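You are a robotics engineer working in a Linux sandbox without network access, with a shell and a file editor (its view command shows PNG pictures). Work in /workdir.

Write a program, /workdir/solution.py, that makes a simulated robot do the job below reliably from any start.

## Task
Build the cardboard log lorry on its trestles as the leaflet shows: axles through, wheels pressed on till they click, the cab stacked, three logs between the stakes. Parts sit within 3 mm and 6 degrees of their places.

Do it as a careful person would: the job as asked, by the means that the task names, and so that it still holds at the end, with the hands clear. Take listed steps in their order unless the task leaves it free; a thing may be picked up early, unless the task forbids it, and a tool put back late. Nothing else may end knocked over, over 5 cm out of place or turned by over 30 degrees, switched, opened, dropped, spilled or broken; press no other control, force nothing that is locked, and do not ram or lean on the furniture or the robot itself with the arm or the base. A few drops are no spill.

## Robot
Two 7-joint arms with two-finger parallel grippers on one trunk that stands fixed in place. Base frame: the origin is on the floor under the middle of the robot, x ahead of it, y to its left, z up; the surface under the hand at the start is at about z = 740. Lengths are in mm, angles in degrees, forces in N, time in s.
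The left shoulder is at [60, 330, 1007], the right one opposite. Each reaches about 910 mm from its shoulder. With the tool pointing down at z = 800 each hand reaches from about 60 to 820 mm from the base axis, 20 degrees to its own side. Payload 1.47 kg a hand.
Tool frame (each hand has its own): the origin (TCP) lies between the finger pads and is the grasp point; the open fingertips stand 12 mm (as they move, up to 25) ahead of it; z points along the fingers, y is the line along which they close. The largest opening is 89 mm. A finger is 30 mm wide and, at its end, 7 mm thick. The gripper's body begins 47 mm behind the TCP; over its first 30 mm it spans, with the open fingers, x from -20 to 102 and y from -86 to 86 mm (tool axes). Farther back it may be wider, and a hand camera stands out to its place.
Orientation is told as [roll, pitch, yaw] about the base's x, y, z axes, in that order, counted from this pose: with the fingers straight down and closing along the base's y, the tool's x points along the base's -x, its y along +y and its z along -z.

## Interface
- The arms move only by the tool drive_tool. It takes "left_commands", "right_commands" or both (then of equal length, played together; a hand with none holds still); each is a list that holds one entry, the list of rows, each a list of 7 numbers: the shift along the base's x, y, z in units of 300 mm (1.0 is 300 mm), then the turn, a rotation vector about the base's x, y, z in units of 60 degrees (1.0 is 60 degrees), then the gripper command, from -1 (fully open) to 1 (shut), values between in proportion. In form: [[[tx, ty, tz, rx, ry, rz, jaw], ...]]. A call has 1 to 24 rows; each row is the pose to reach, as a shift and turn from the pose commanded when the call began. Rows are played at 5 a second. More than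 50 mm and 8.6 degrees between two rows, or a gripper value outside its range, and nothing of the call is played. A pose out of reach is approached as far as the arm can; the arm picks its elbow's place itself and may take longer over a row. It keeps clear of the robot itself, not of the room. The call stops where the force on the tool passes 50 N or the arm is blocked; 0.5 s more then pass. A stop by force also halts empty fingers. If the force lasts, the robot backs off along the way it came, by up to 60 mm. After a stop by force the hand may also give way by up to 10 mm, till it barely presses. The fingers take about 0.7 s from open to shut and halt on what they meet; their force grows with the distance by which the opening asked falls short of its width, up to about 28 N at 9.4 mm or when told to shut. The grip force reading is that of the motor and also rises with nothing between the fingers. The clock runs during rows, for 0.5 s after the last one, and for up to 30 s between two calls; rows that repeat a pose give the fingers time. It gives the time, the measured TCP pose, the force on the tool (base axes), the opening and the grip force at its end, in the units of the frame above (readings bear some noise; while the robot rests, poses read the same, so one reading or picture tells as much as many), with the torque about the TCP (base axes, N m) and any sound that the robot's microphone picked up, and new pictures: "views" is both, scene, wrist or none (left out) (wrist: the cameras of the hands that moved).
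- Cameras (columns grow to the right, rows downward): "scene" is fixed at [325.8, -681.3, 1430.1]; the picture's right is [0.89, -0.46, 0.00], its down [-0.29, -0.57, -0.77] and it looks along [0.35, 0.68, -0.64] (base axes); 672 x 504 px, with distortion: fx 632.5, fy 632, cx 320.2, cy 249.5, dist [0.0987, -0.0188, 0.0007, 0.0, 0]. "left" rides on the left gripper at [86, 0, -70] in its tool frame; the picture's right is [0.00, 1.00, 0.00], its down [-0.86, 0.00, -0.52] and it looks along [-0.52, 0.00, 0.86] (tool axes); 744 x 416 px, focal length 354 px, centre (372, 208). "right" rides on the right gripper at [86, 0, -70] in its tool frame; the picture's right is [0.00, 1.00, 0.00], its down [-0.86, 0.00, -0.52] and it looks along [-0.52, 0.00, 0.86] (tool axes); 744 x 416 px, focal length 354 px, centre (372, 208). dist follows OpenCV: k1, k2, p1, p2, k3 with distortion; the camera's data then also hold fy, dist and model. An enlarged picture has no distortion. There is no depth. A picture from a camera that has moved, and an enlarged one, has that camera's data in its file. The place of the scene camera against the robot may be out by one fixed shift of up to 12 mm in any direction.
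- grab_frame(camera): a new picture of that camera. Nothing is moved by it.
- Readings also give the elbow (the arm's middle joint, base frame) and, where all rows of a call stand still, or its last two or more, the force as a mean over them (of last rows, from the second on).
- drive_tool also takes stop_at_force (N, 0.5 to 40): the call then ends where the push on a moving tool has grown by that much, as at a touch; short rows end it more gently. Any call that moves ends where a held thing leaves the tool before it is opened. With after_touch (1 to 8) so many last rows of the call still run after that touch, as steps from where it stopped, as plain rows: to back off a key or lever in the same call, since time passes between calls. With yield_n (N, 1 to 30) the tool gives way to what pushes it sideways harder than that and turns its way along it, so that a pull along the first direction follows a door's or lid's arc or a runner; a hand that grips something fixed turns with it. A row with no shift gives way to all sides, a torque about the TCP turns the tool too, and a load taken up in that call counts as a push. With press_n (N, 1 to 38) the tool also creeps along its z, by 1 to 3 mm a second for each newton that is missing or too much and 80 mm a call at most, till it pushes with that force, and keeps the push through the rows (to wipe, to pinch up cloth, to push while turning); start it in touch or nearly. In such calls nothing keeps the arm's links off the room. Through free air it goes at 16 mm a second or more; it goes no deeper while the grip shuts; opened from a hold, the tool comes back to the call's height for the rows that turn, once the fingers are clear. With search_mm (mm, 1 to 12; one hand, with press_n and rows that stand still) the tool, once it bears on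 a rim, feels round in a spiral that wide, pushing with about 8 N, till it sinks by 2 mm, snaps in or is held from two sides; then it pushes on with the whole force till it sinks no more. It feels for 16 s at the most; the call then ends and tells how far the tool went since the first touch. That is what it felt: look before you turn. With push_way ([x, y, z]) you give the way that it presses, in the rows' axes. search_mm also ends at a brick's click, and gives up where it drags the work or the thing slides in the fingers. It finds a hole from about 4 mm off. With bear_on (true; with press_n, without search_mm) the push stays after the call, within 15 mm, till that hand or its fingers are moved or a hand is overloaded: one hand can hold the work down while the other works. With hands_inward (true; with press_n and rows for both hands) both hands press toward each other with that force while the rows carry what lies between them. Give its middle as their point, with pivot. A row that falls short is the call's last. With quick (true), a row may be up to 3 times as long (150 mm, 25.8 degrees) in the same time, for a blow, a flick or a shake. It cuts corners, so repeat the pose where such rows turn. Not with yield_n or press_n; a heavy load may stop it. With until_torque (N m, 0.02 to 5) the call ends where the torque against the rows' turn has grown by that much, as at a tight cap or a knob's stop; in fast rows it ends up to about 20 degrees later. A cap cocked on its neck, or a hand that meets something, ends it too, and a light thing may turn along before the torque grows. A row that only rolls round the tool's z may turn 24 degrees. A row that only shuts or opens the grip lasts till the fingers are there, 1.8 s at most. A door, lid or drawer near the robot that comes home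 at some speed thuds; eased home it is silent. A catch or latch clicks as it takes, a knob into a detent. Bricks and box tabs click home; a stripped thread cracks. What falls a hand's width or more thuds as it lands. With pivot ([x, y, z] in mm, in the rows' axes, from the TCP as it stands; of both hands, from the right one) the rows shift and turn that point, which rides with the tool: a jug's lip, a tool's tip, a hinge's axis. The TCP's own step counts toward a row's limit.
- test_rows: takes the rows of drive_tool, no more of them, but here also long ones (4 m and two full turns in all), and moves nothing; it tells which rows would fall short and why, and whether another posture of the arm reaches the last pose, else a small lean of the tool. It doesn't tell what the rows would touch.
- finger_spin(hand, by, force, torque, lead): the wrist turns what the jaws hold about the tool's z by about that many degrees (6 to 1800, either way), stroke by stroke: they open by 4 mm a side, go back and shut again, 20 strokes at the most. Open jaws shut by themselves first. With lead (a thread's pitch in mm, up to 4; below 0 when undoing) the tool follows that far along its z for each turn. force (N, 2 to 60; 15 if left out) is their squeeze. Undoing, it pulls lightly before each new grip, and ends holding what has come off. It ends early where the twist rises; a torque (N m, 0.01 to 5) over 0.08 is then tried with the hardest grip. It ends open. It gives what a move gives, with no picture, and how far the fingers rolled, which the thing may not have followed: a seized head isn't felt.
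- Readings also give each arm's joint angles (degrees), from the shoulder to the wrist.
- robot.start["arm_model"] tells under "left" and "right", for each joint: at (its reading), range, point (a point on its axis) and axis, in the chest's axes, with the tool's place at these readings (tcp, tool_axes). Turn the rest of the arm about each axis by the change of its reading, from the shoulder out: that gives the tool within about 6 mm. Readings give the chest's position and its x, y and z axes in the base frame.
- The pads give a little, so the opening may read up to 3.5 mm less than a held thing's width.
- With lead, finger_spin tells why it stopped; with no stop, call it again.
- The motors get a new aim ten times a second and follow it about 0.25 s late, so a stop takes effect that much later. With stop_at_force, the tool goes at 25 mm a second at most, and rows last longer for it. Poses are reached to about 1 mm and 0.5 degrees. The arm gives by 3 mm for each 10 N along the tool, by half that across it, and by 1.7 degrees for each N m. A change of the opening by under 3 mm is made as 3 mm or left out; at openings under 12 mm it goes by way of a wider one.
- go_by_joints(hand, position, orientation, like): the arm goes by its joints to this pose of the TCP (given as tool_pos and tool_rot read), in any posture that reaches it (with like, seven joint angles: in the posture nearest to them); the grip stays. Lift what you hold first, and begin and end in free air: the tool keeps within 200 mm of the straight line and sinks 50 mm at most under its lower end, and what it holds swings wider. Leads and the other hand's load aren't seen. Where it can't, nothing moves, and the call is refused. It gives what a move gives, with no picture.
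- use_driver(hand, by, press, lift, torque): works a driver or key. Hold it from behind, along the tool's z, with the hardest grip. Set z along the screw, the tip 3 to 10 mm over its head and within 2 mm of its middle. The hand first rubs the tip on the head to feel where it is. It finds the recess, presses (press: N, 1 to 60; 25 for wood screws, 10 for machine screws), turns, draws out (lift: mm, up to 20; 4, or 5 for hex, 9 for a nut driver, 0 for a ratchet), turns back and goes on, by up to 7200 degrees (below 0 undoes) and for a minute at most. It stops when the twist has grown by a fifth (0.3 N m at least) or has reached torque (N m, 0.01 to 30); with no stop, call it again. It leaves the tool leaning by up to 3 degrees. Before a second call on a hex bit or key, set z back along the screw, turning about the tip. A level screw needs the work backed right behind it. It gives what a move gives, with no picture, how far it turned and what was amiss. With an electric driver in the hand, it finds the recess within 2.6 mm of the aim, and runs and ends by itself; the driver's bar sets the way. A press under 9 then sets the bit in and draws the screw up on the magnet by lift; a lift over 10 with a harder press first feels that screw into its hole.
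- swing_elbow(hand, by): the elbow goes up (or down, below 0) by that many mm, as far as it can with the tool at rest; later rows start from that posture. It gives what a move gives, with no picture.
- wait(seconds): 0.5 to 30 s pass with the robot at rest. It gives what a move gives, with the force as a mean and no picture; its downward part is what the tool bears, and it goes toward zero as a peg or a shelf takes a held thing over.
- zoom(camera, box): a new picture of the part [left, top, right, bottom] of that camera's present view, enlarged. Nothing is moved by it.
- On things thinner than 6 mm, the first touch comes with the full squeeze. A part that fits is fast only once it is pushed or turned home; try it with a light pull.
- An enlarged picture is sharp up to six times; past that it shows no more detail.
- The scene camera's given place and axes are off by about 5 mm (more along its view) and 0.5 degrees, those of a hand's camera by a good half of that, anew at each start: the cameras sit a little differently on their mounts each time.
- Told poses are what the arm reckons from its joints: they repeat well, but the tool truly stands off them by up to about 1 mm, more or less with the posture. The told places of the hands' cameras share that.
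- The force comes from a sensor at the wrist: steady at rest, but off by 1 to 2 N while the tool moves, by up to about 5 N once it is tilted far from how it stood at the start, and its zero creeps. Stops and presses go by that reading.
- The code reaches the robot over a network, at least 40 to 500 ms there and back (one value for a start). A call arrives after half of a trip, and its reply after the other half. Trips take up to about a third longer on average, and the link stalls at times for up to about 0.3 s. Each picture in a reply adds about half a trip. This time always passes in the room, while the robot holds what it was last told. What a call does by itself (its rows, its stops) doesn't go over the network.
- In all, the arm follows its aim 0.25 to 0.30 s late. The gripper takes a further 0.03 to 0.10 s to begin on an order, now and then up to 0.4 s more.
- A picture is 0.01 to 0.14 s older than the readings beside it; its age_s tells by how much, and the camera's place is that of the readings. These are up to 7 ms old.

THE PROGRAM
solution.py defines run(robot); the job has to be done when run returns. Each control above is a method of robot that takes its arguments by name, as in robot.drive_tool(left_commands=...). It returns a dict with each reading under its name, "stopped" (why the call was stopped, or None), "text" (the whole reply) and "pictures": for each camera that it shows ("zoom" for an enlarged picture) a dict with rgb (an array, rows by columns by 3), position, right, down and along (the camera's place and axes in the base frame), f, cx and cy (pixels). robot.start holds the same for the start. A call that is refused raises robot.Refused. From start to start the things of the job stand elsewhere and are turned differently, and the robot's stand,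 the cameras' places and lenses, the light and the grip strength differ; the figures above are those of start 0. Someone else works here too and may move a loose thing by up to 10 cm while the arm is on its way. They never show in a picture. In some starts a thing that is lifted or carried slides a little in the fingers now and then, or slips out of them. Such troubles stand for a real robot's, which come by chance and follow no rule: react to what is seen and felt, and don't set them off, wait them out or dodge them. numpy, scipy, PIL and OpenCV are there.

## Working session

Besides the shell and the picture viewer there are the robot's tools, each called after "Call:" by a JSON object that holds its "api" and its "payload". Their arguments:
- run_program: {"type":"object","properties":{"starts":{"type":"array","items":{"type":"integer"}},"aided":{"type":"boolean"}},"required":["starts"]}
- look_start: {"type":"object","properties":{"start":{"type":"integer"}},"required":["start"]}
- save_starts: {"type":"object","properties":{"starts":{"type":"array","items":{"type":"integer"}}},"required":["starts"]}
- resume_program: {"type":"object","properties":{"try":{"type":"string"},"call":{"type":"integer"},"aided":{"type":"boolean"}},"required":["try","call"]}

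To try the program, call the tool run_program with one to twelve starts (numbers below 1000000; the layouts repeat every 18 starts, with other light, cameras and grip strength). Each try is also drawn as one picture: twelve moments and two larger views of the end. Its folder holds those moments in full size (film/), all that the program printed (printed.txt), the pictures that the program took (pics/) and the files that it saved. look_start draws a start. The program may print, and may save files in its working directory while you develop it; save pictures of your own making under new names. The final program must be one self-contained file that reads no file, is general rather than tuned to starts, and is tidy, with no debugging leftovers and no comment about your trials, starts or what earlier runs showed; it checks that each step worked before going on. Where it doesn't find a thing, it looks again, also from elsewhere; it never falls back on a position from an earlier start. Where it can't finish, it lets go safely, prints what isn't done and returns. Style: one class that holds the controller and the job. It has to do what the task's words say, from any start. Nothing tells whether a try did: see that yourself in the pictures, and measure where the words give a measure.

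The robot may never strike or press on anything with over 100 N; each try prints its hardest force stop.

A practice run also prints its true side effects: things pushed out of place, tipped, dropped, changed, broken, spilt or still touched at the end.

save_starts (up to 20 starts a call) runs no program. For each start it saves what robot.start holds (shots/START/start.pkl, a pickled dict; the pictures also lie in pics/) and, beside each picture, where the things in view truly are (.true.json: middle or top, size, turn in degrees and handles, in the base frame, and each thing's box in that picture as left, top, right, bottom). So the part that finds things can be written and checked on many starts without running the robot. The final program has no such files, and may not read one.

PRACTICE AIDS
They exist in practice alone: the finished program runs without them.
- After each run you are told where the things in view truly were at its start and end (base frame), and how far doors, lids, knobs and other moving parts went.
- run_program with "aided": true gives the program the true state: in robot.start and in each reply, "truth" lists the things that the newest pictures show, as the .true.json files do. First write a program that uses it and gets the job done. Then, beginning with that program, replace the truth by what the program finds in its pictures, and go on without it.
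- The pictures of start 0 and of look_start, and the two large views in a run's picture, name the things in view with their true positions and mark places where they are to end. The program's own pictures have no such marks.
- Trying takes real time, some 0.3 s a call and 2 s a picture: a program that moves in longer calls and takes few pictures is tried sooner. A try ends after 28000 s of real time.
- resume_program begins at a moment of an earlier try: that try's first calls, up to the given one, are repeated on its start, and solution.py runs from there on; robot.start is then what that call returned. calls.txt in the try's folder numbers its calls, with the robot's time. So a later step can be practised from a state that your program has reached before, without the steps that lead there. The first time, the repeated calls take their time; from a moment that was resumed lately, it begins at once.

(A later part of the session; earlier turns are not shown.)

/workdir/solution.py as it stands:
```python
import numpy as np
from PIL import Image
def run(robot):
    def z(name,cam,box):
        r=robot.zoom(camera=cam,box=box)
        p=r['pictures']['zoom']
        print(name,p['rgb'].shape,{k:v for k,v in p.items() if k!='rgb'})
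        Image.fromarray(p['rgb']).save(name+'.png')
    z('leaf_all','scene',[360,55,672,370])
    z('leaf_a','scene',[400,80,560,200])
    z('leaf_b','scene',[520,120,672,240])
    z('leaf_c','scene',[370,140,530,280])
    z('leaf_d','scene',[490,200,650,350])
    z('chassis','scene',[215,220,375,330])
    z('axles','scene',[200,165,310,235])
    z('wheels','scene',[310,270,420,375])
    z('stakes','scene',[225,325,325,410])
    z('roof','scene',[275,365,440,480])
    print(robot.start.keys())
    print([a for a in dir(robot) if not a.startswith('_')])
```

Call:
{"api": "run_program", "payload": {"starts": [0], "aided": true}}

```text
start 0: the program ran to its end; ended at 6 s after 10 calls; force stops 0; side effects: none; picture: runs/002_start0/film.png
truly, at the start (base frame, mm): wheel axle middle [609.0, 197.0, 770.0], turned -94.0 degrees; wheel axle middle [684.0, 197.0, 770.0], turned -94.0 degrees; bonnet middle [706.0, -105.0, 759.0], turned 8.0 degrees; window block middle [656.0, -265.0, 758.0], turned 147.0 degrees; cab roof middle [519.0, -275.0, 760.0], turned -90.0 degrees; stake middle [537.0, -130.0, 773.0], turned -90.0 degrees; stake middle [537.0, -174.0, 773.0], turned -90.0 degrees; stake middle [493.0, -130.0, 773.0], turned -90.0 degrees; stake middle [493.0, -174.0, 773.0], turned -90.0 degrees; log middle [517.0, 295.0, 761.0], turned -90.0 degrees; log middle [517.0, 230.0, 761.0], turned -90.0 degrees; log middle [517.0, 165.0, 761.0], turned -90.0 degrees; wheel middle [609.0, -164.0, 770.0], turned 160.0 degrees; wheel middle [684.0, -164.0, 770.0], turned 160.0 degrees; lorry chassis middle [614.0, -5.0, 803.0], turned -90.0 degrees
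truly, at the end (base frame, mm): wheel axle middle [609.0, 197.0, 770.0], turned -94.0 degrees; wheel axle middle [684.0, 197.0, 770.0], turned -94.0 degrees; bonnet middle [706.0, -105.0, 759.0], turned 8.0 degrees; window block middle [656.0, -265.0, 758.0], turned 147.0 degrees; cab roof middle [519.0, -275.0, 760.0], turned -90.0 degrees; stake middle [537.0, -130.0, 773.0], turned -90.0 degrees; stake middle [537.0, -174.0, 773.0], turned -90.0 degrees; stake middle [493.0, -130.0, 773.0], turned -90.0 degrees; stake middle [493.0, -174.0, 773.0], turned -90.0 degrees; log middle [517.0, 295.0, 761.0], turned -90.0 degrees; log middle [517.0, 230.0, 761.0], turned -90.0 degrees; log middle [517.0, 165.0, 761.0], turned -90.0 degrees; wheel middle [609.0, -164.0, 770.0], turned 160.0 degrees; wheel middle [684.0, -164.0, 770.0], turned 160.0 degrees; lorry chassis middle [614.0, -5.0, 803.0], turned -90.0 degrees
: 712.9, 'age_s': 0.031}
leaf_b (506, 672, 3) {'position': array([ 325.8, -681.3, 1430.1]), 'right': array([ 0.8902, -0.4555,  0.    ]), 'down': array([-0.2911, -0.5688, -0.7692]), 'along': array([ 0.3504,  0.6848, -0.639 ]), 'f': 2696.2, 'cx': -791.6, 'cy': 545.6, 'age_s': 0.054}
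leaf_c (506, 672, 3) {'position': array([ 325.8, -681.3, 1430.1]), 'right': array([ 0.8902, -0.4555,  0.    ]), 'down': array([-0.2911, -0.5688, -0.7692]), 'along': array([ 0.3504,  0.6848, -0.639 ]), 'f': 2289.2, 'cx': -129.6, 'cy': 395.2, 'age_s': 0.031}
leaf_d (506, 672, 3) {'position': array([ 325.8, -681.3, 1430.1]), 'right': array([ 0.8902, -0.4555,  0.    ]), 'down': array([-0.2911, -0.5688, -0.7692]), 'along': array([ 0.3504,  0.6848, -0.639 ]), 'f': 2149.6, 'cx': -494.9, 'cy': 167.1, 'age_s': 0.03}
chassis (506, 672, 3) {'position': array([ 325.8, -681.3, 1430.1]), 'right': array([ 0.8902, -0.4555,  0.    ]), 'down': array([-0.2911, -0.5688, -0.7692]), 'along': array([ 0.3504,  0.6848, -0.639 ]), 'f': 2662.5, 'cx': 441.3, 'cy': 145.5, 'age_s': 0.03}
axles (506, 672, 3) {'position': array([ 325.8, -681.3, 1430.1]), 'right': array([ 0.8902, -0.4555,  0.    ]), 'down': array([-0.2911, -0.5688, -0.7692]), 'along': array([ 0.3504,  0.6848, -0.639 ]), 'f': 3880.5, 'cx': 734.6, 'cy': 556.1, 'age_s': 0.05}
wheels (506, 672, 3) {'position': array([ 325.8, -681.3, 1430.1]), 'right': array([ 0.8902, -0.4555,  0.    ]), 'down': array([-0.2911, -0.5688, -0.7692]), 'along': array([ 0.3504,  0.6848, -0.639 ]), 'f': 3056.5, 'cx': 120.1, 'cy': -98.8, 'age_s': 0.026}
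stakes (506, 672, 3) {'position': array([ 325.8, -681.3, 1430.1]), 'right': array([ 0.8902, -0.4555,  0.    ]), 'down': array([-0.2911, -0.5688, -0.7692]), 'along': array([ 0.3504,  0.6848, -0.639 ]), 'f': 3794.6, 'cx': 605.9, 'cy': -451.8, 'age_s': 0.029}
roof (506, 672, 3) {'position': array([ 325.8, -681.3, 1430.1]), 'right': array([ 0.8902, -0.4555,  0.    ]), 'down': array([-0.2911, -0.5688, -0.7692]), 'along': array([ 0.3504,  0.6848, -0.639 ]), 'f': 2590.9, 'cx': 184.4, 'cy': -448.4, 'age_s': 0.039}
dict_keys(['stopped', 'text', 't', 'left_tool_pos', 'left_tool_rot', 'left_contact_force', 'left_ft_torque', 'left_grip_width', 'left_grasp_force', 'left_joint angles', 'left_elbow', 'right_tool_pos', 'right_tool_rot', 'right_contact_force', 'right_ft_torque', 'right_grip_width', 'right_grasp_force', 'right_joint angles', 'right_elbow', 'chest position', 'chest axes', 'truth', 'pictures', 'arm_model'])
['Refused', 'start']
```

```bash
cd /workdir; ls -R runs | head -60; cd runs/002_start0; python3 - <<'E'
from PIL import Image
import glob
def m(names,out,c=2):
    ims=[Image.open(glob.glob(f'**/{n}.png',recursive=True)[0]) for n in names]
    W=Image.new('RGB',(672*c,506*((len(ims)+c-1)//c)))
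    for i,im in enumerate(ims): W.paste(im,(672*(i%c),506*(i//c)))
    W.save(out)
m(['leaf_a','leaf_b','leaf_c','leaf_d'],'/tmp/a.png')
m(['chassis','axles','wheels','stakes','roof','leaf_all'],'/tmp/b.png')
E
```

```text
runs:
002_start0

runs/002_start0:
axles.png
calls.txt
chassis.png
film
film.png
leaf_a.png
leaf_all.png
leaf_b.png
leaf_c.png
leaf_d.png
pics
printed.txt
roof.png
solution.py
stakes.png
wheels.png

runs/002_start0/film:
00_0s.png
01_0s.png
02_0s.png
03_6s.png
04_6s.png
05_6s.png
06_6s.png
07_6s.png
08_6s.png
09_6s.png
10_6s.png
11_6s.png

runs/002_start0/pics:
000_left.json
000_left.png
000_right.json
000_right.png
000_scene.json
000_scene.png
001_zoom.json
001_zoom.png
002_zoom.json
002_zoom.png
003_zoom.json
003_zoom.png
004_zoom.json
004_zoom.png
005_zoom.json
005_zoom.png
006_zoom.json
006_zoom.png
007_zoom.json
007_zoom.png
008_zoom.json
008_zoom.png
009_zoom.json
009_zoom.png
```

View /tmp/a.png

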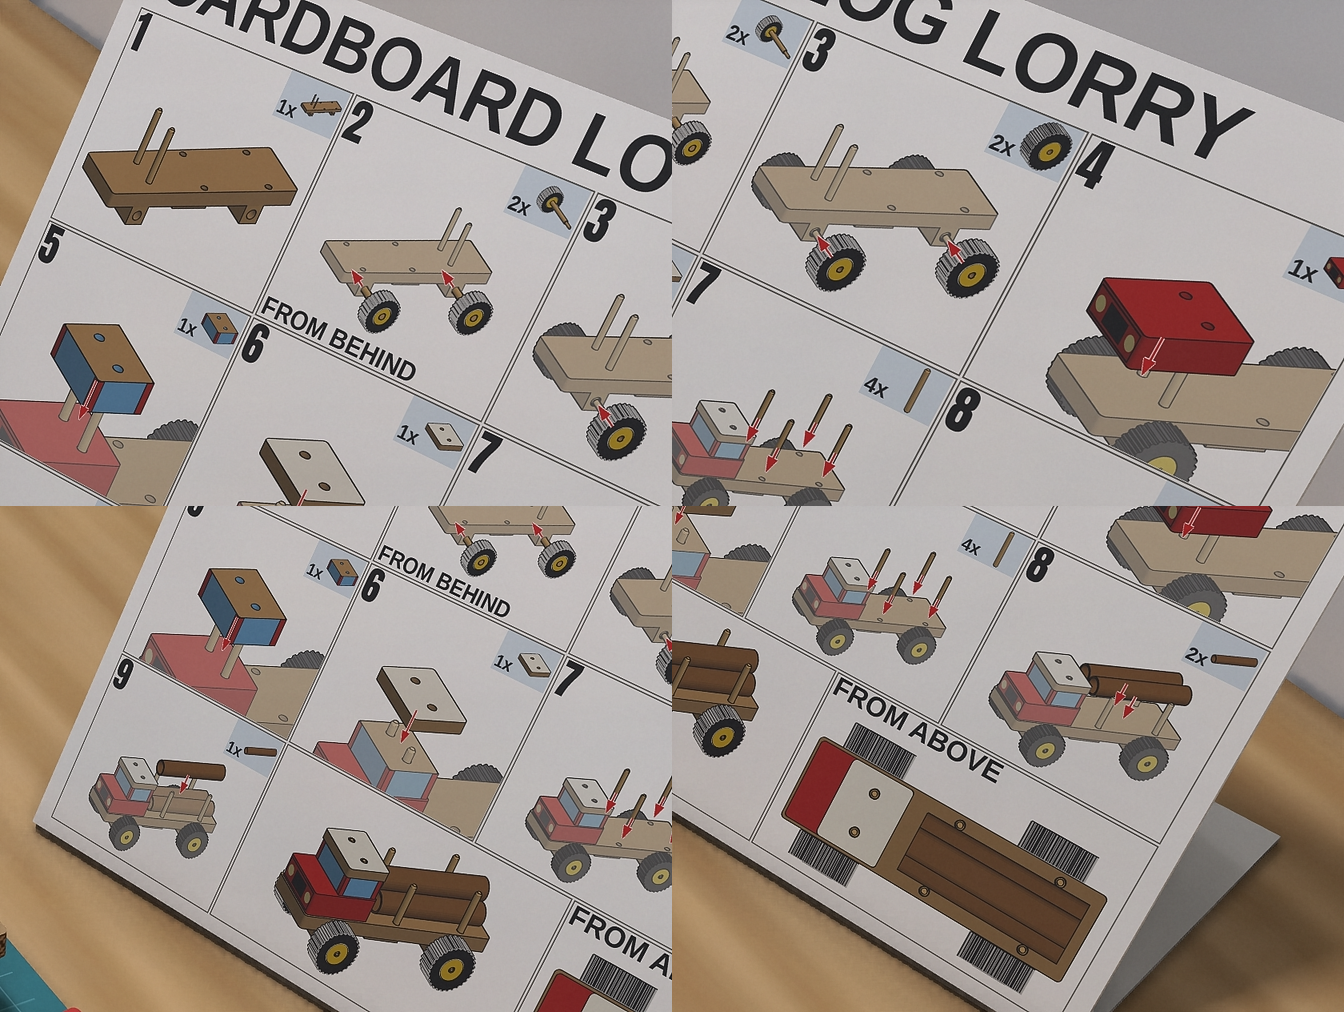

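View /tmp/b.png

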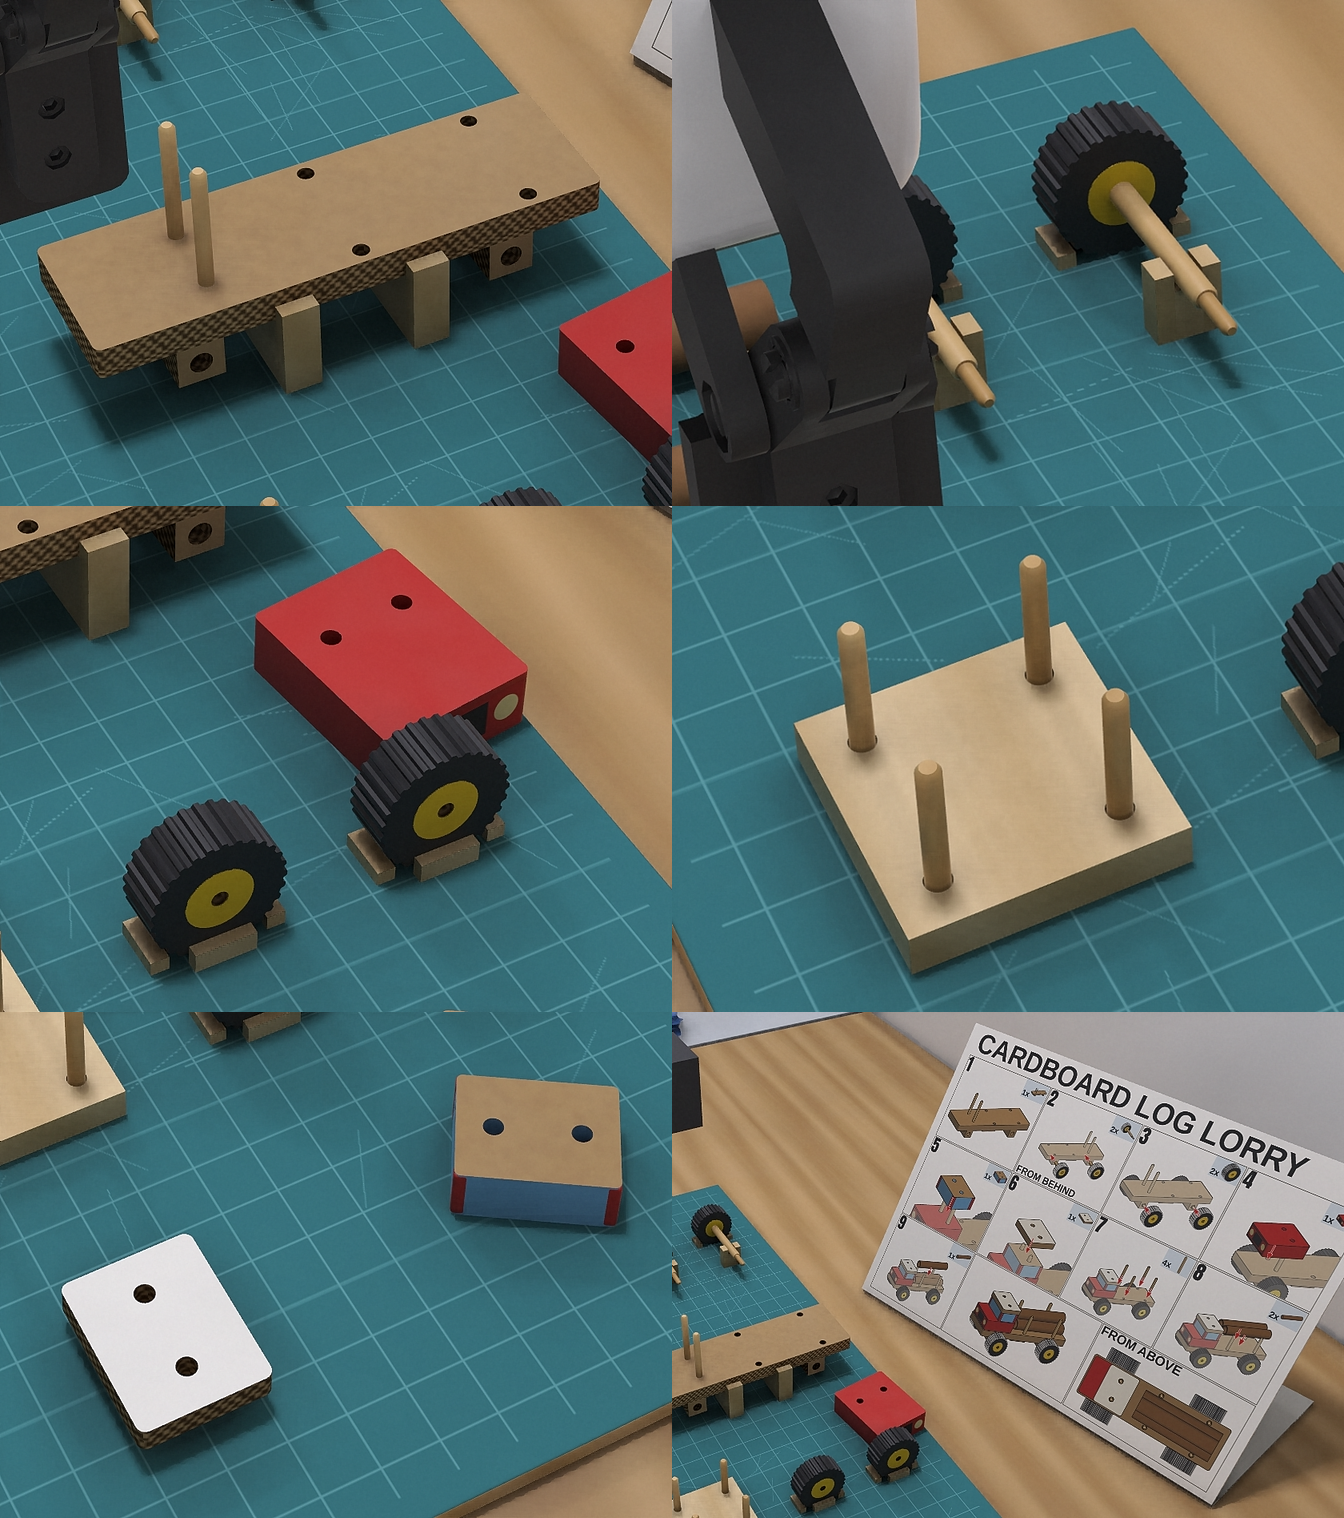

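View /workdir/runs/002_start0/film.png

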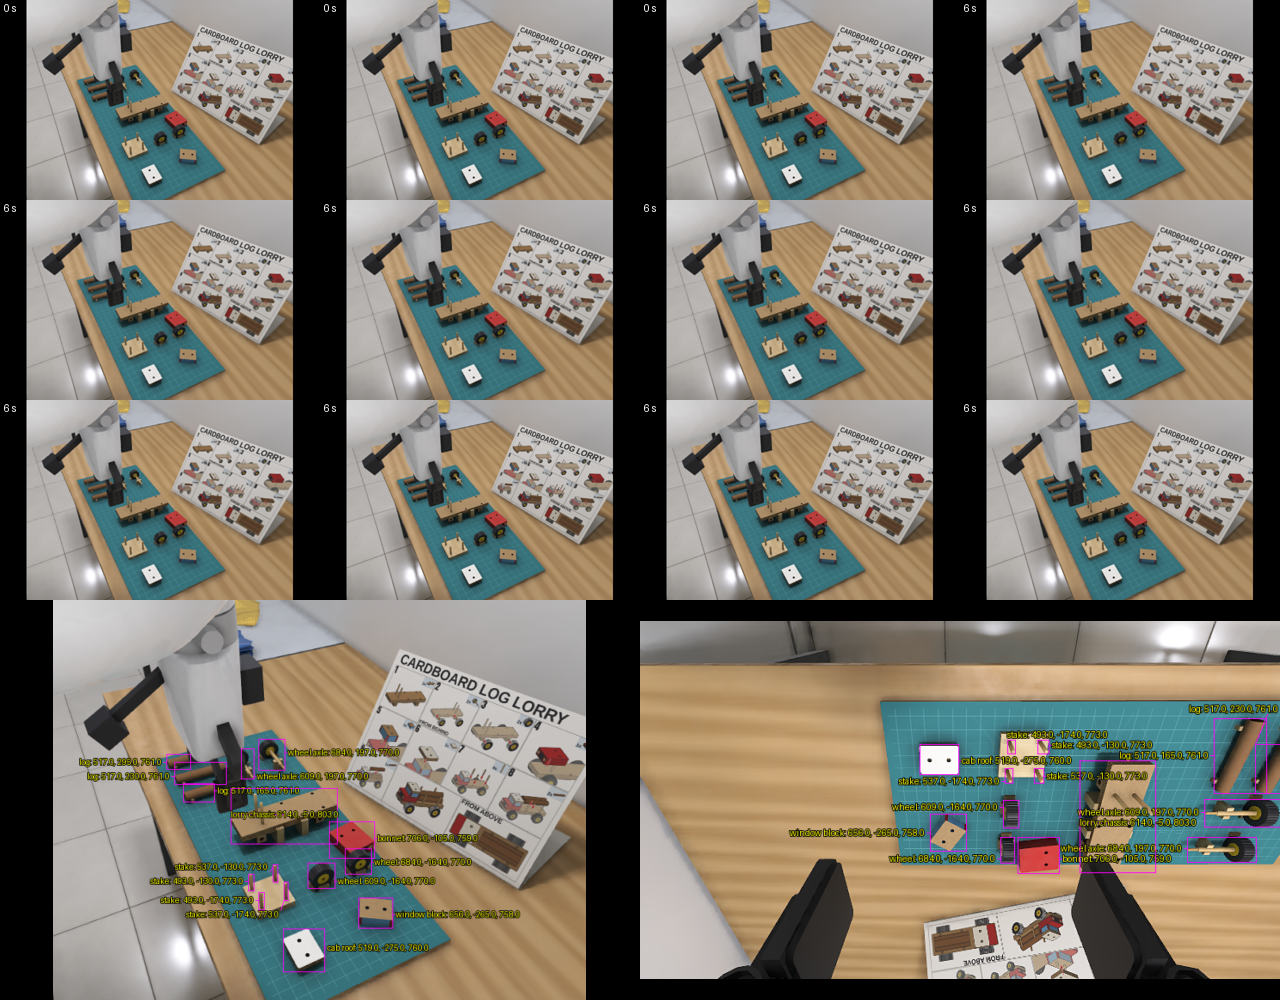

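```bash
cd /workdir; cat runs/002_start0/calls.txt; python3 - <<'E'
from PIL import Image
import pickle, numpy as np
for k,r in enumerate([range(9,18)]):
    W=Image.new('RGB',(744*3,416*6))
    for i,s in enumerate(range(18)):
        W.paste(Image.open(f'shots/{s}/pics/000_right.png'),(744*(i%3),416*(i//3)))
    W.resize((1674,1872)).save(f'/tmp/m1.png')
for s in range(18):
    d=pickle.load(open(f'shots/{s}/start.pkl','rb'))
    print(s,d['left_tool_pos'],d['left_tool_rot'],d['right_tool_pos'],d['right_tool_rot'],d['chest position'],d['pictures']['scene']['position'],d['pictures']['left']['f'],d['pictures']['right']['f'],d['pictures']['right']['position']-d['right_tool_pos'], d['pictures']['right']['along'])
E
```

```text
1 0.2 s zoom
2 0.8 s zoom
3 1.4 s zoom
4 2.0 s zoom
5 2.6 s zoom
6 3.2 s zoom
7 3.8 s zoom
8 4.4 s zoom
9 5.0 s zoom
10 5.6 s zoom
0 [362.8, 147.3, 1114.0] [0.0, 0.0, 0.0] [431.5, -243.4, 1104.8] [0.0, 0.0, 0.1] [-0.0, -0.1, 1007.0] [ 325.8 -681.3 1430.1] 353.8 353.8 [-85.6  -0.4  69.8] [ 0.5166  0.0014 -0.8563]
1 [436.3, 153.1, 1022.0] [0.0, 0.0, 0.0] [405.2, -224.0, 1099.2] [-0.1, 0.0, 0.1] [0.0, 0.0, 1007.2] [ 223.6 -737.  1352.6] 353.8 353.8 [-86.   -0.9  69.9] [ 0.5182  0.0019 -0.8553]
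2 [426.1, 180.7, 1036.8] [0.0, 0.1, 0.1] [365.1, -141.9, 1103.8] [0.0, 0.0, 0.0] [-0.1, -0.1, 1007.1] [ 398.2 -615.2 1604.6] 353.8 353.8 [-87.2   0.3  70.1] [ 5.169e-01  3.000e-04 -8.561e-01]
3 [454.1, 88.7, 1047.4] [0.0, 0.0, 0.0] [402.2, -228.8, 1054.6] [-0.1, 0.0, 0.1] [0.1, 0.0, 1007.0] [ 319.8  661.8 1399.3] 353.8 353.8 [-85.9  -1.2  70.2] [ 5.179e-01  1.000e-04 -8.554e-01]
4 [432.3, 165.6, 1047.4] [0.0, -0.1, 0.0] [420.1, -193.5, 1051.1] [0.0, 0.1, -0.1] [0.1, -0.0, 1007.2] [-401.8 -414.  1550.5] 353.8 353.8 [-87.    0.8  70.5] [ 0.5154 -0.0021 -0.8569]
5 [424.9, 183.3, 1059.4] [0.0, 0.0, 0.1] [423.2, -186.9, 1056.7] [-0.1, 0.0, 0.0] [0.1, -0.1, 1006.9] [ 382.6  656.5 1483.3] 353.8 353.8 [-86.1   0.6  70.5] [ 5.186e-01 -2.000e-04 -8.550e-01]
6 [373.0, 119.2, 1113.3] [0.0, -0.1, 0.1] [369.1, -131.1, 1093.1] [0.0, 0.0, 0.0] [-0.1, 0.1, 1007.0] [ 291.   659.4 1501.5] 353.8 353.8 [-85.5  -0.2  70.1] [ 5.17e-01  5.00e-04 -8.56e-01]
7 [408.5, 217.3, 1089.2] [0.1, -0.1, 0.0] [376.9, -107.2, 1099.1] [0.0, 0.0, 0.2] [-0.1, 0.0, 1007.0] [ 342.6 -640.5 1455.9] 353.8 353.8 [-85.7  -0.9  70.3] [ 5.174e-01 -1.000e-04 -8.558e-01]
8 [347.3, 181.0, 1110.9] [0.0, 0.0, 0.1] [427.8, -178.6, 1049.7] [-0.3, -0.3, 0.3] [0.2, -0.1, 1006.8] [  85.1  686.7 1399.5] 353.8 353.8 [-87.5   0.   69.8] [ 0.5211 -0.0031 -0.8535]
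9 [424.8, 183.6, 1046.1] [0.0, 0.0, 0.1] [368.5, -133.2, 1105.8] [0.0, -0.1, 0.0] [-0.2, -0.0, 1007.0] [ 598.   625.9 1581.1] 353.8 353.8 [-86.4   0.8  70. ] [ 0.5186  0.0012 -0.855 ]
10 [428.7, 173.8, 1077.1] [0.0, 0.0, 0.1] [438.1, -148.4, 1066.1] [-0.1, 0.0, 0.0] [0.0, -0.0, 1007.1] [ 535.3 -492.7 1616.8] 353.8 353.8 [-85.8   0.8  70.3] [ 0.5167 -0.0014 -0.8561]
11 [370.3, 127.9, 1077.6] [0.0, 0.0, 0.1] [339.2, -195.9, 1116.6] [0.0, 0.0, 0.0] [0.1, 0.1, 1006.9] [ 372.7  601.8 1545. ] 353.8 353.8 [-86.5   0.2  70.4] [ 5.160e-01 -6.000e-04 -8.566e-01]
12 [397.5, 237.3, 1066.8] [0.0, -0.2, 0.0] [443.5, -132.9, 1021.3] [0.0, -0.2, -0.1] [-0.1, -0.1, 1006.9] [ 450.1  654.8 1602.8] 353.8 353.8 [-86.9   0.9  70. ] [ 5.192e-01  3.000e-04 -8.546e-01]
13 [363.1, 146.6, 1091.1] [0.0, 0.0, 0.1] [417.8, -199.0, 1087.9] [0.1, -0.1, 0.0] [0.0, 0.2, 1006.9] [ 485.9 -594.4 1526.2] 353.8 353.8 [-87.   -0.4  70.3] [ 5.185e-01  4.000e-04 -8.551e-01]
14 [451.0, 232.6, 1059.8] [0.1, 0.0, 0.0] [416.9, -199.3, 1058.7] [0.0, 0.0, 0.1] [0.2, 0.1, 1007.2] [ 512.1 -575.9 1627.2] 353.8 353.8 [-86.2  -1.2  70.2] [ 0.518   0.0014 -0.8553]
15 [418.6, 197.7, 1048.7] [0.0, -0.1, 0.0] [381.8, -568.4, 1086.0] [0.0, 0.0, 0.0] [-0.1, 0.0, 1006.9] [ 339.5 -655.  1693. ] 353.8 353.8 [-85.7  -0.7  70.6] [ 0.516   0.0014 -0.8566]
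16 [459.8, 48.1, 994.9] [0.0, 0.0, 0.0] [339.4, -194.8, 1124.8] [0.0, 0.0, 0.1] [0.0, -0.1, 1006.9] [ 246.3 -691.6 1581.6] 353.8 353.8 [-87.1  -0.7  70.1] [ 0.518  -0.     -0.8554]
17 [385.2, 71.5, 1119.5] [-0.1, 0.0, 0.2] [403.4, -225.8, 1078.6] [0.0, 0.0, 0.1] [0.1, 0.0, 1007.2] [ 447.9  505.2 1646.4] 353.8 353.8 [-86.5   0.9  70.4] [ 5.185e-01  2.000e-04 -8.551e-01]
```

View /tmp/m1.png

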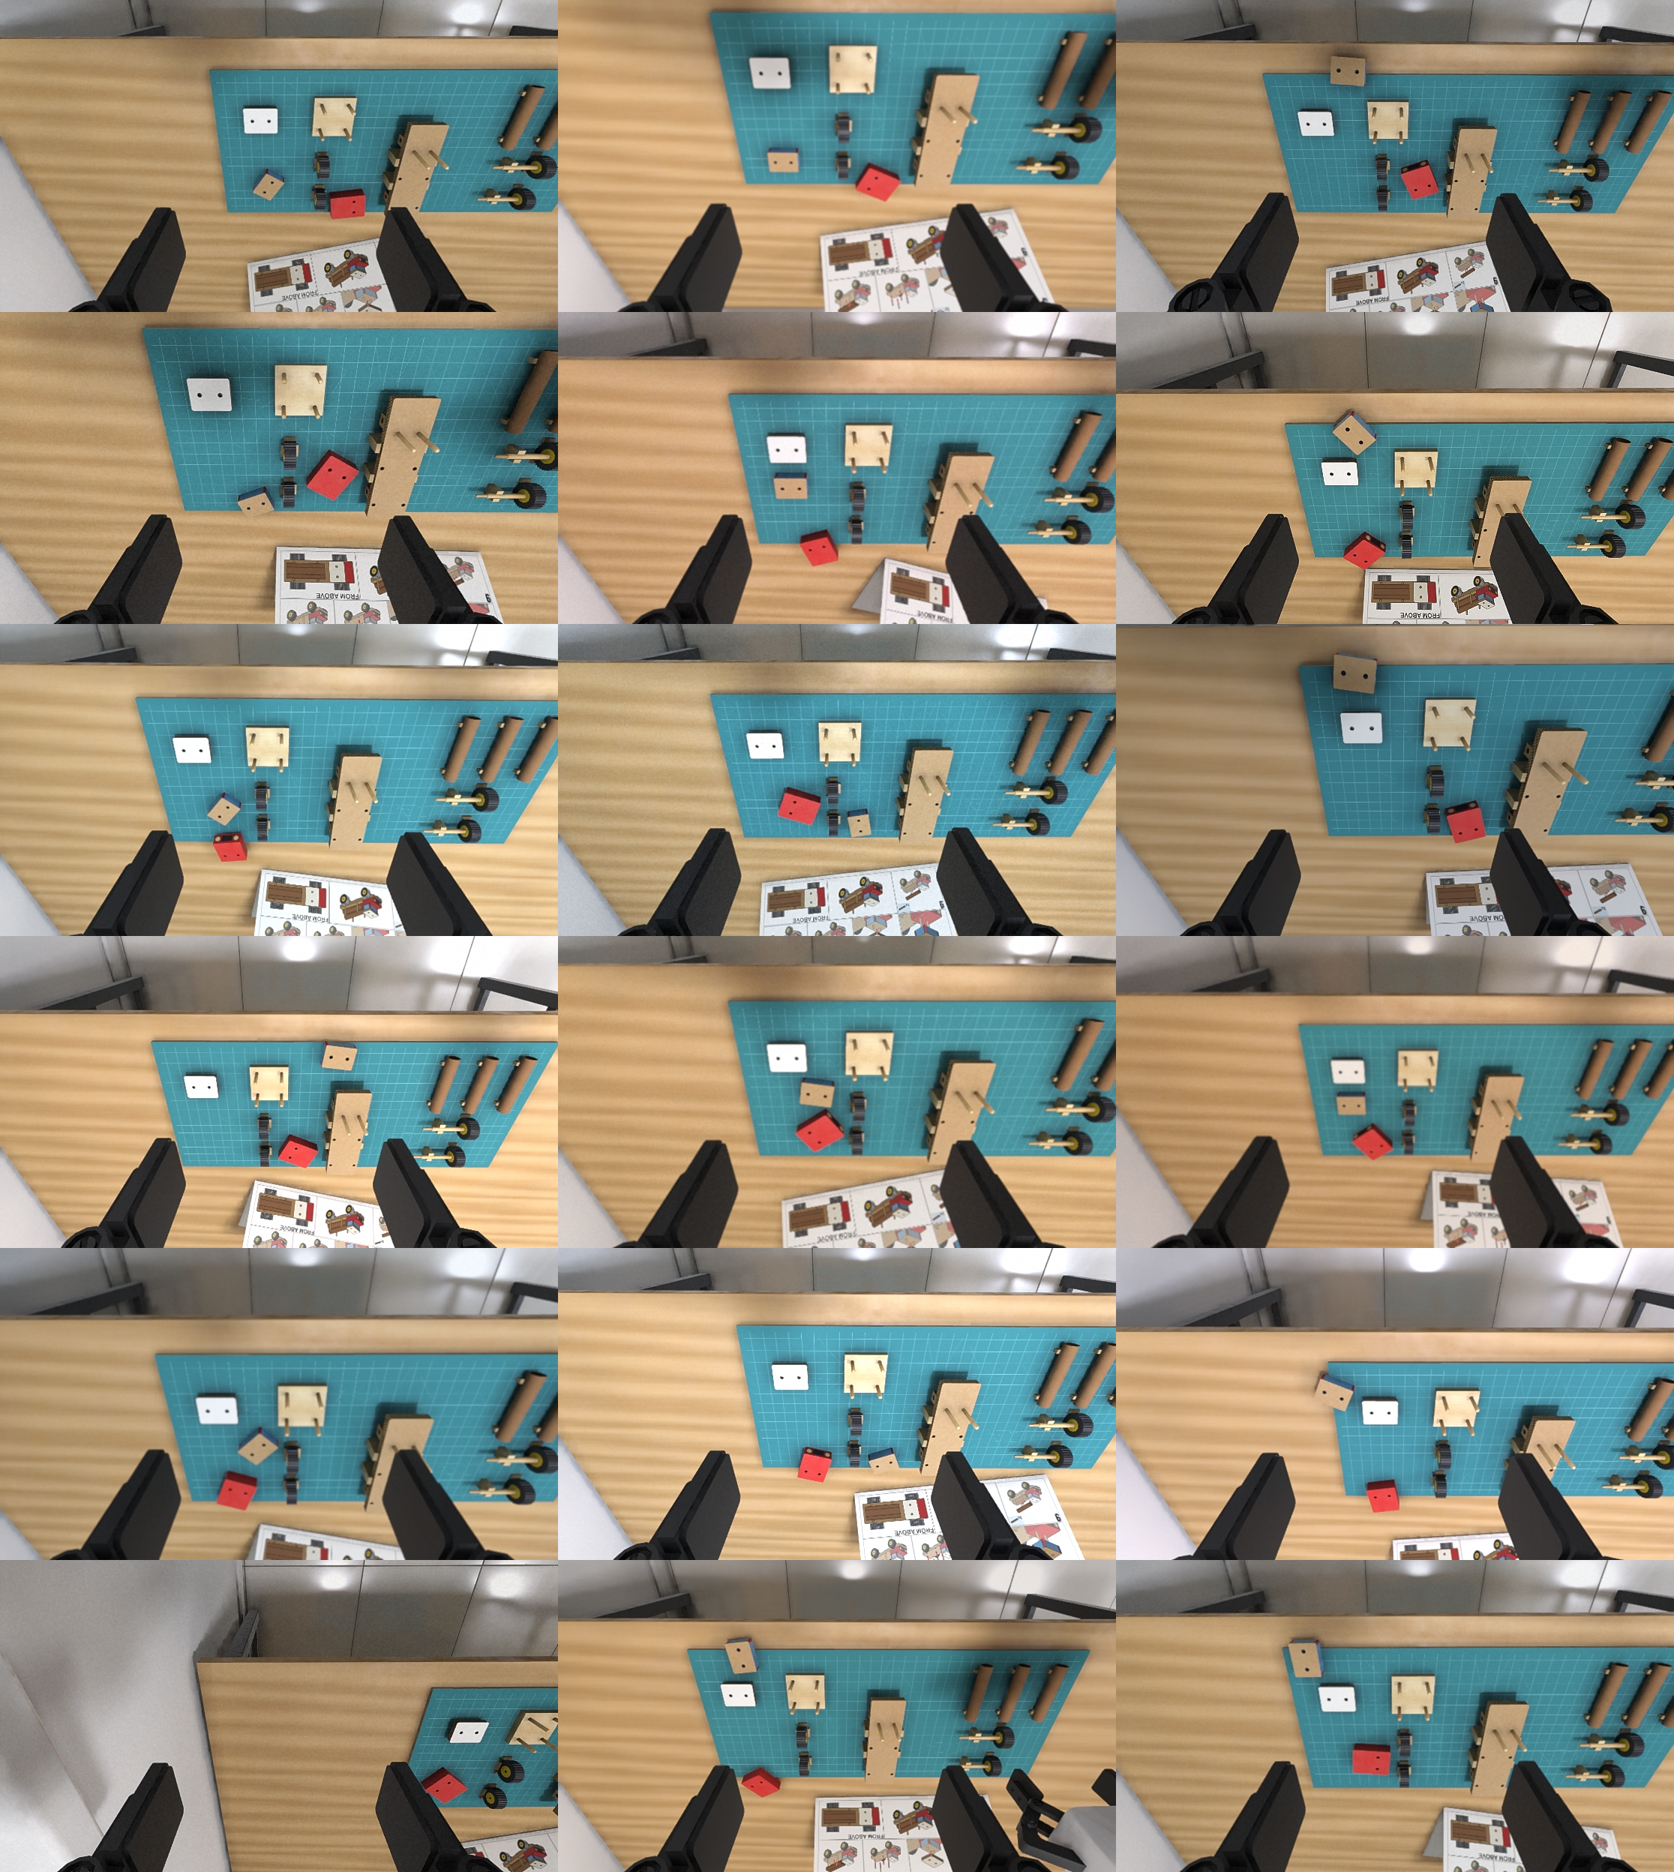

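```bash
mkdir -p /workdir/dev; cd /workdir/dev; cat > lib0.py <<'E'
import numpy as np, json, time
from scipy.spatial.transform import Rotation as Rot
from PIL import Image
R0=np.diag([-1.,1.,-1.])
def rpy(r,p,y): return Rot.from_euler('xyz',[r,p,y],degrees=True).as_matrix()@R0
def torpy(R): return Rot.from_matrix(R@R0).as_euler('xyz',degrees=True)
def rot(v): return Rot.from_rotvec(np.array(v,float),degrees=True).as_matrix()
class B:
    def __init__(s,robot):
        s.r=robot; s.last=robot.start; s.jaw={'left':-1.,'right':-1.}; s.n=0; s.log=[]
    def pos(s,h): return np.array(s.last[h+'_tool_pos'],float)
    def R(s,h): return rpy(*s.last[h+'_tool_rot'])
    def show(s,h,tag=''):
        r=s.last
        print(tag,'t',r['t'],h,r[h+'_tool_pos'],r[h+'_tool_rot'],'F',r[h+'_contact_force'],'T',r[h+'_ft_torque'],'w',r[h+'_grip_width'],r[h+'_grasp_force'],'j',np.round(r[h+'_joint angles']).astype(int).tolist(),r['stopped'] or '')
    def drive(s,h,rows,**k):
        s.last=s.r.drive_tool(**{h+'_commands':[[[float(a) for a in r] for r in rows]]},**k); return s.last
    def move(s,h,p=None,R=None,step=40,astep=8,jaw=None,turn=None,**k):
        d=np.zeros(3) if p is None else np.array(p,float)-s.pos(h)
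        w=np.zeros(3) if R is None else Rot.from_matrix(R@s.R(h).T).as_rotvec(degrees=True)
        if turn is not None: w=np.array(turn,float)
        if jaw is not None: s.jaw[h]=jaw
        n=max(1,int(np.ceil(max(np.linalg.norm(d)/step,np.linalg.norm(w)/astep))))
        done=0
        while done<n:
            m=min(24,n-done)
            s.drive(h,[[*(d*(i+1)/n/300),*(w*(i+1)/n/60),s.jaw[h]] for i in range(m)],**k)
            done+=m
            if s.last['stopped']: break
        return s.last
    def rel(s,h,d,**k): return s.move(h,s.pos(h)+np.array(d,float),**k)
    def grip(s,h,w):
        s.jaw[h]=float(np.clip(1-2*w/89.,-1,1)); return s.drive(h,[[0]*6+[s.jaw[h]]])
    def pic(s,cam,box=None,name=None):
        if box is None: r=s.r.grab_frame(camera=cam); p=r['pictures'][cam]
        else: r=s.r.zoom(camera=cam,box=[float(b) for b in box]); p=r['pictures']['zoom']
        s.n+=1
        name=name or f'p{s.n:03d}'
        Image.fromarray(p['rgb']).save(name+'.png')
        d={k:(v.tolist() if hasattr(v,'tolist') else v) for k,v in p.items() if k!='rgb'}
        d['cam']=cam
        for h in('left','right'):
            for k in('_tool_pos','_tool_rot','_joint angles','_grip_width'): d[h+k]=r.get(h+k,s.last.get(h+k))
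        json.dump(d,open(name+'.json','w'))
        return p
    def aim(s,h,pt,mm,name=None):
        R=s.R(h); c=s.pos(h)+R@[86,0,-70]
        q=R.T@(np.array(pt,float)-c)
        z=q@[-.517,0,.856]; u=372+353.8*q[1]/z; v=208+353.8*(q@[-.856,0,-.517])/z
        hw=max(62,353.8*mm/z/2); hh=hw*416/744
        hw=min(hw,372);hh=min(hh,208)
        u=np.clip(u,hw,744-hw); v=np.clip(v,hh,416-hh)
        return s.pic(h,[u-hw,v-hh,u+hw,v+hh],name)
    def truth(s,name):
        t=s.last.get('truth') or s.r.start['truth']
        if isinstance(t,dict): t=t.get('things',t)
        return [a for a in t if a['name']==name]
E
cat > e1.py <<'E'
def run(robot):
    b=B(robot)
    print(robot.start['truth'][:2] if isinstance(robot.start['truth'],list) else robot.start['truth'])
    C=np.array([614.,-5,790])
    b.move('left',[430,330,1000]); b.show('left')
    b.move('right',[620,-5,960]); b.show('right'); print(b.last['text'])
    b.move('right',[620,-5,960]); b.show('right')
    b.move('right',[620,-5,960]); b.show('right')
    b.rel('right',[.3,0,0]); b.show('right')
    b.rel('right',[0,.3,0]); b.show('right')
    b.rel('right',[0,0,.3]); b.show('right')
    b.last=robot.wait(seconds=1); b.show('right')
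    b.pic('right',name='a0'); b.aim('right',C,330,'a0z')
    b.move('right',[620,-5,900],rpy(0,0,-90)); b.show('right')
    b.pic('right',name='a1');b.aim('right',C,240,'a1z')
    b.move('right',[620,-60,900],rpy(0,0,-180)); b.show('right')
    b.pic('right',name='a2')
    b.move('right',[614,-90,900],rpy(0,0,-270)); b.show('right')
    b.pic('right',name='a3')
    b.move('right',[614,-85,850],rpy(0,0,-270)); b.show('right')
    b.move('right',[614,-85,850],rot([25,0,0])@rpy(0,0,-270)); b.show('right')
    b.pic('right',name='a4');b.aim('right',C+[0,-30,-15],240,'a4z')
    b.aim('right',C+[-60,-25,-20],60,'a4f');b.aim('right',C+[70,-25,-20],60,'a4r')
    b.pic('scene',name='s0')
E
cat lib0.py e1.py > ../solution.py
```

```text
(no output)
```

Call:
{"api": "run_program", "payload": {"starts": [4], "aided": true}}

```text
start 4: the program ran to its end; ended at 28 s after 24 calls; force stops 0; side effects: none; picture: runs/003_start4/film.png
truly, at the start (base frame, mm): wheel axle middle [609.0, 197.0, 770.0], turned -94.0 degrees; wheel axle middle [684.0, 197.0, 770.0], turned -94.0 degrees; bonnet middle [738.0, -233.0, 759.0], turned 109.0 degrees; window block middle [589.0, -275.0, 758.0], turned -90.0 degrees; cab roof middle [519.0, -275.0, 760.0], turned -90.0 degrees; stake middle [537.0, -130.0, 773.0], turned -90.0 degrees; stake middle [537.0, -174.0, 773.0], turned -90.0 degrees; stake middle [493.0, -130.0, 773.0], turned -90.0 degrees; stake middle [493.0, -174.0, 773.0], turned -90.0 degrees; log middle [517.0, 295.0, 761.0], turned -90.0 degrees; log middle [517.0, 230.0, 761.0], turned -90.0 degrees; log middle [517.0, 165.0, 761.0], turned -90.0 degrees; wheel middle [609.0, -164.0, 770.0], turned 150.0 degrees; wheel middle [684.0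, -164.0, 770.0], turned 150.0 degrees; lorry chassis middle [614.0, -5.0, 803.0], turned -90.0 degrees; lorry board middle [589.0, -5.0, 763.0], turned -90.0 degrees
truly, at the end (base frame, mm): wheel axle middle [609.0, 197.0, 770.0], turned -94.0 degrees; wheel axle middle [684.0, 197.0, 770.0], turned -94.0 degrees; bonnet middle [738.0, -233.0, 759.0], turned 109.0 degrees; window block middle [589.0, -275.0, 758.0], turned -90.0 degrees; cab roof middle [519.0, -275.0, 760.0], turned -90.0 degrees; stake middle [537.0, -130.0, 773.0], turned -90.0 degrees; stake middle [537.0, -174.0, 773.0], turned -90.0 degrees; stake middle [493.0, -130.0, 773.0], turned -90.0 degrees; stake middle [493.0, -174.0, 773.0], turned -90.0 degrees; log middle [517.0, 295.0, 761.0], turned -90.0 degrees; log middle [517.0, 230.0, 761.0], turned -90.0 degrees; log middle [517.0, 165.0, 761.0], turned -90.0 degrees; wheel middle [609.0, -164.0, 770.0], turned 150.0 degrees; wheel middle [684.0, -164.0, 770.0], turned 150.0 degrees; lorry chassis middle [614.0, -5.0, 803.0], turned -90.0 degrees; lorry board middle [589.0, -5.0, 763.0], turned -90.0 degrees
0.1, -0.1, 0.0] F [0.0, 0.2, -0.1] T [-0.03, 0.0, 0.0] w 88.8 0.1 j [31, -23, -27, 132, -11, 70, -170] 
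 t 4.7 right [620.1, -5.8, 961.3] [0.1, 0.0, -0.2] F [0.0, -0.1, 0.0] T [0.01, 0.0, 0.0] w 88.8 0.1 j [58, 47, -51, 64, 35, 84, -166] 
t: 4.7
left_tool_pos: [429.8, 329.8, 999.5]
left_tool_rot: [0.0, -0.1, 0.0]
left_contact_force: [0.1, -0.2, 0.2]
left_ft_torque: [0.02, 0.01, 0.0]
left_grip_width: 88.8
left_grasp_force: 0.0
left_joint angles: [30.6, -23.2, -26.6, 131.8, -10.9, 69.4, -170.2]
left_elbow: [10.0, 387.1, 1295.1]
right_tool_pos: [620.1, -5.8, 961.3]
right_tool_rot: [0.1, 0.0, -0.2]
right_contact_force: [0.0, -0.1, 0.0]
right_ft_torque: [0.01, 0.0, 0.0]
right_grip_width: 88.8
right_grasp_force: 0.1
right_joint angles: [58.2, 47.0, -50.9, 63.6, 34.9, 83.7, -166.0]
right_elbow: [219.1, -149.9, 1183.2]
right joints allow a turn about the tool's z of: [350.0, -10.0]
chest position: [0.1, -0.0, 1007.2]
chest axes: [[1.0, 0.0, 0.0], [0.0, 1.0, 0.0], [0.0, 0.0, 1.0]]
 t 6.4 right [619.3, -4.9, 959.0] [0.1, 0.0, -0.2] F [0.1, 0.2, 0.2] T [-0.02, 0.01, 0.0] w 88.8 0.1 j [58, 47, -51, 64, 35, 83, -166] 
 t 7.3 right [620.4, -4.1, 960.4] [0.1, 0.0, -0.2] F [0.0, 0.0, 0.1] T [0.0, -0.01, 0.0] w 88.8 0.1 j [58, 47, -51, 63, 35, 84, -166] 
 t 8.1 right [620.4, -4.3, 960.3] [0.1, 0.0, -0.2] F [-0.1, 0.1, 0.1] T [-0.02, -0.02, 0.0] w 88.8 0.0 j [58, 47, -51, 63, 35, 84, -166] 
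 t 9.0 right [620.4, -4.3, 960.3] [0.1, 0.0, -0.2] F [0.1, 0.0, 0.2] T [-0.01, 0.01, 0.0] w 88.8 0.0 j [58, 47, -51, 63, 35, 84, -166] 
 t 9.9 right [620.4, -4.3, 960.3] [0.1, 0.0, -0.2] F [0.0, 0.0, 0.1] T [-0.01, 0.0, 0.01] w 88.8 0.2 j [58, 47, -51, 63, 35, 84, -166] 
 t 11.5 right [620.4, -4.3, 960.3] [0.1, 0.0, -0.2] F [0.0, 0.0, 0.2] T [0.0, -0.01, 0.0] w 88.8 0.1 j [58, 47, -51, 63, 35, 84, -166] 
 t 15.4 right [620.3, -5.0, 900.2] [-0.2, 0.1, -90.0] F [-0.1, 0.2, 0.3] T [-0.02, -0.01, 0.0] w 88.8 0.1 j [65, 55, -61, 70, 47, 80, -82] 
 t 19.2 right [619.5, -59.5, 899.8] [-0.1, 0.0, 179.8] F [-0.1, 0.2, 0.0] T [-0.02, -0.01, 0.0] w 88.8 0.0 j [70, 59, -75, 79, 56, 83, -2] 
 t 22.7 right [614.3, -90.5, 899.6] [0.1, 0.0, 90.1] F [0.0, -0.1, 0.1] T [0.0, 0.0, -0.01] w 88.8 0.1 j [73, 65, -85, 84, 65, 88, 80] 
 t 24.1 right [614.4, -85.3, 850.8] [0.2, 0.0, 90.2] F [-0.1, -0.2, 0.2] T [0.03, -0.01, 0.0] w 88.8 0.1 j [73, 69, -82, 86, 68, 84, 80] 
 t 25.8 right [614.1, -84.7, 850.0] [-0.1, -25.0, 89.7] F [-0.2, 0.1, -0.1] T [0.01, -0.04, 0.01] w 88.8 0.3 j [69, 59, -75, 97, 84, 83, 66]
```

```bash
cd /workdir/dev; cat > mont.py <<'E'
import sys
from PIL import Image, ImageDraw
out=sys.argv[1]; c=int(sys.argv[2]); sc=float(sys.argv[3]); fs=sys.argv[4:]
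ims=[Image.open(f).convert('RGB') for f in fs]
w=max(i.width for i in ims); h=max(i.height for i in ims)
W=Image.new('RGB',(w*c,h*((len(ims)+c-1)//c)))
for i,(im,f) in enumerate(zip(ims,fs)):
    ImageDraw.Draw(im).text((4,2),f.split('/')[-1],fill=(255,255,0)); W.paste(im,(w*(i%c),h*(i//c)))
if sc!=1: W=W.resize((int(W.width*sc),int(W.height*sc)),Image.LANCZOS)
W.save(out)
E
cd ../runs/003_start4; python3 ../../dev/mont.py /tmp/a.png 2 1 a0z.png a1z.png a3.png a4z.png a4f.png s0.png; cat a4f.json
```

```text
{"position": [612.4, -191.7, 877.2], "right": [-1.0, 0.0066, -0.0014], "down": [0.0025, 0.5582, 0.8297], "along": [0.0063, 0.8297, -0.5582], "f": 2120.8, "cx": -289.8, "cy": 193.0, "age_s": 0.051, "cam": "right", "left_tool_pos": [429.8, 329.8, 999.5], "left_tool_rot": [0.0, -0.1, 0.0], "left_joint angles": [30.6, -23.2, -26.6, 131.8, -10.9, 69.4, -170.2], "left_grip_width": 88.8, "right_tool_pos": [614.1, -84.7, 850.0], "right_tool_rot": [-0.1, -25.0, 89.7], "right_joint angles": [68.6, 59.3, -75.3, 96.9, 83.7, 83.3, 65.6], "right_grip_width": 88.8}
```

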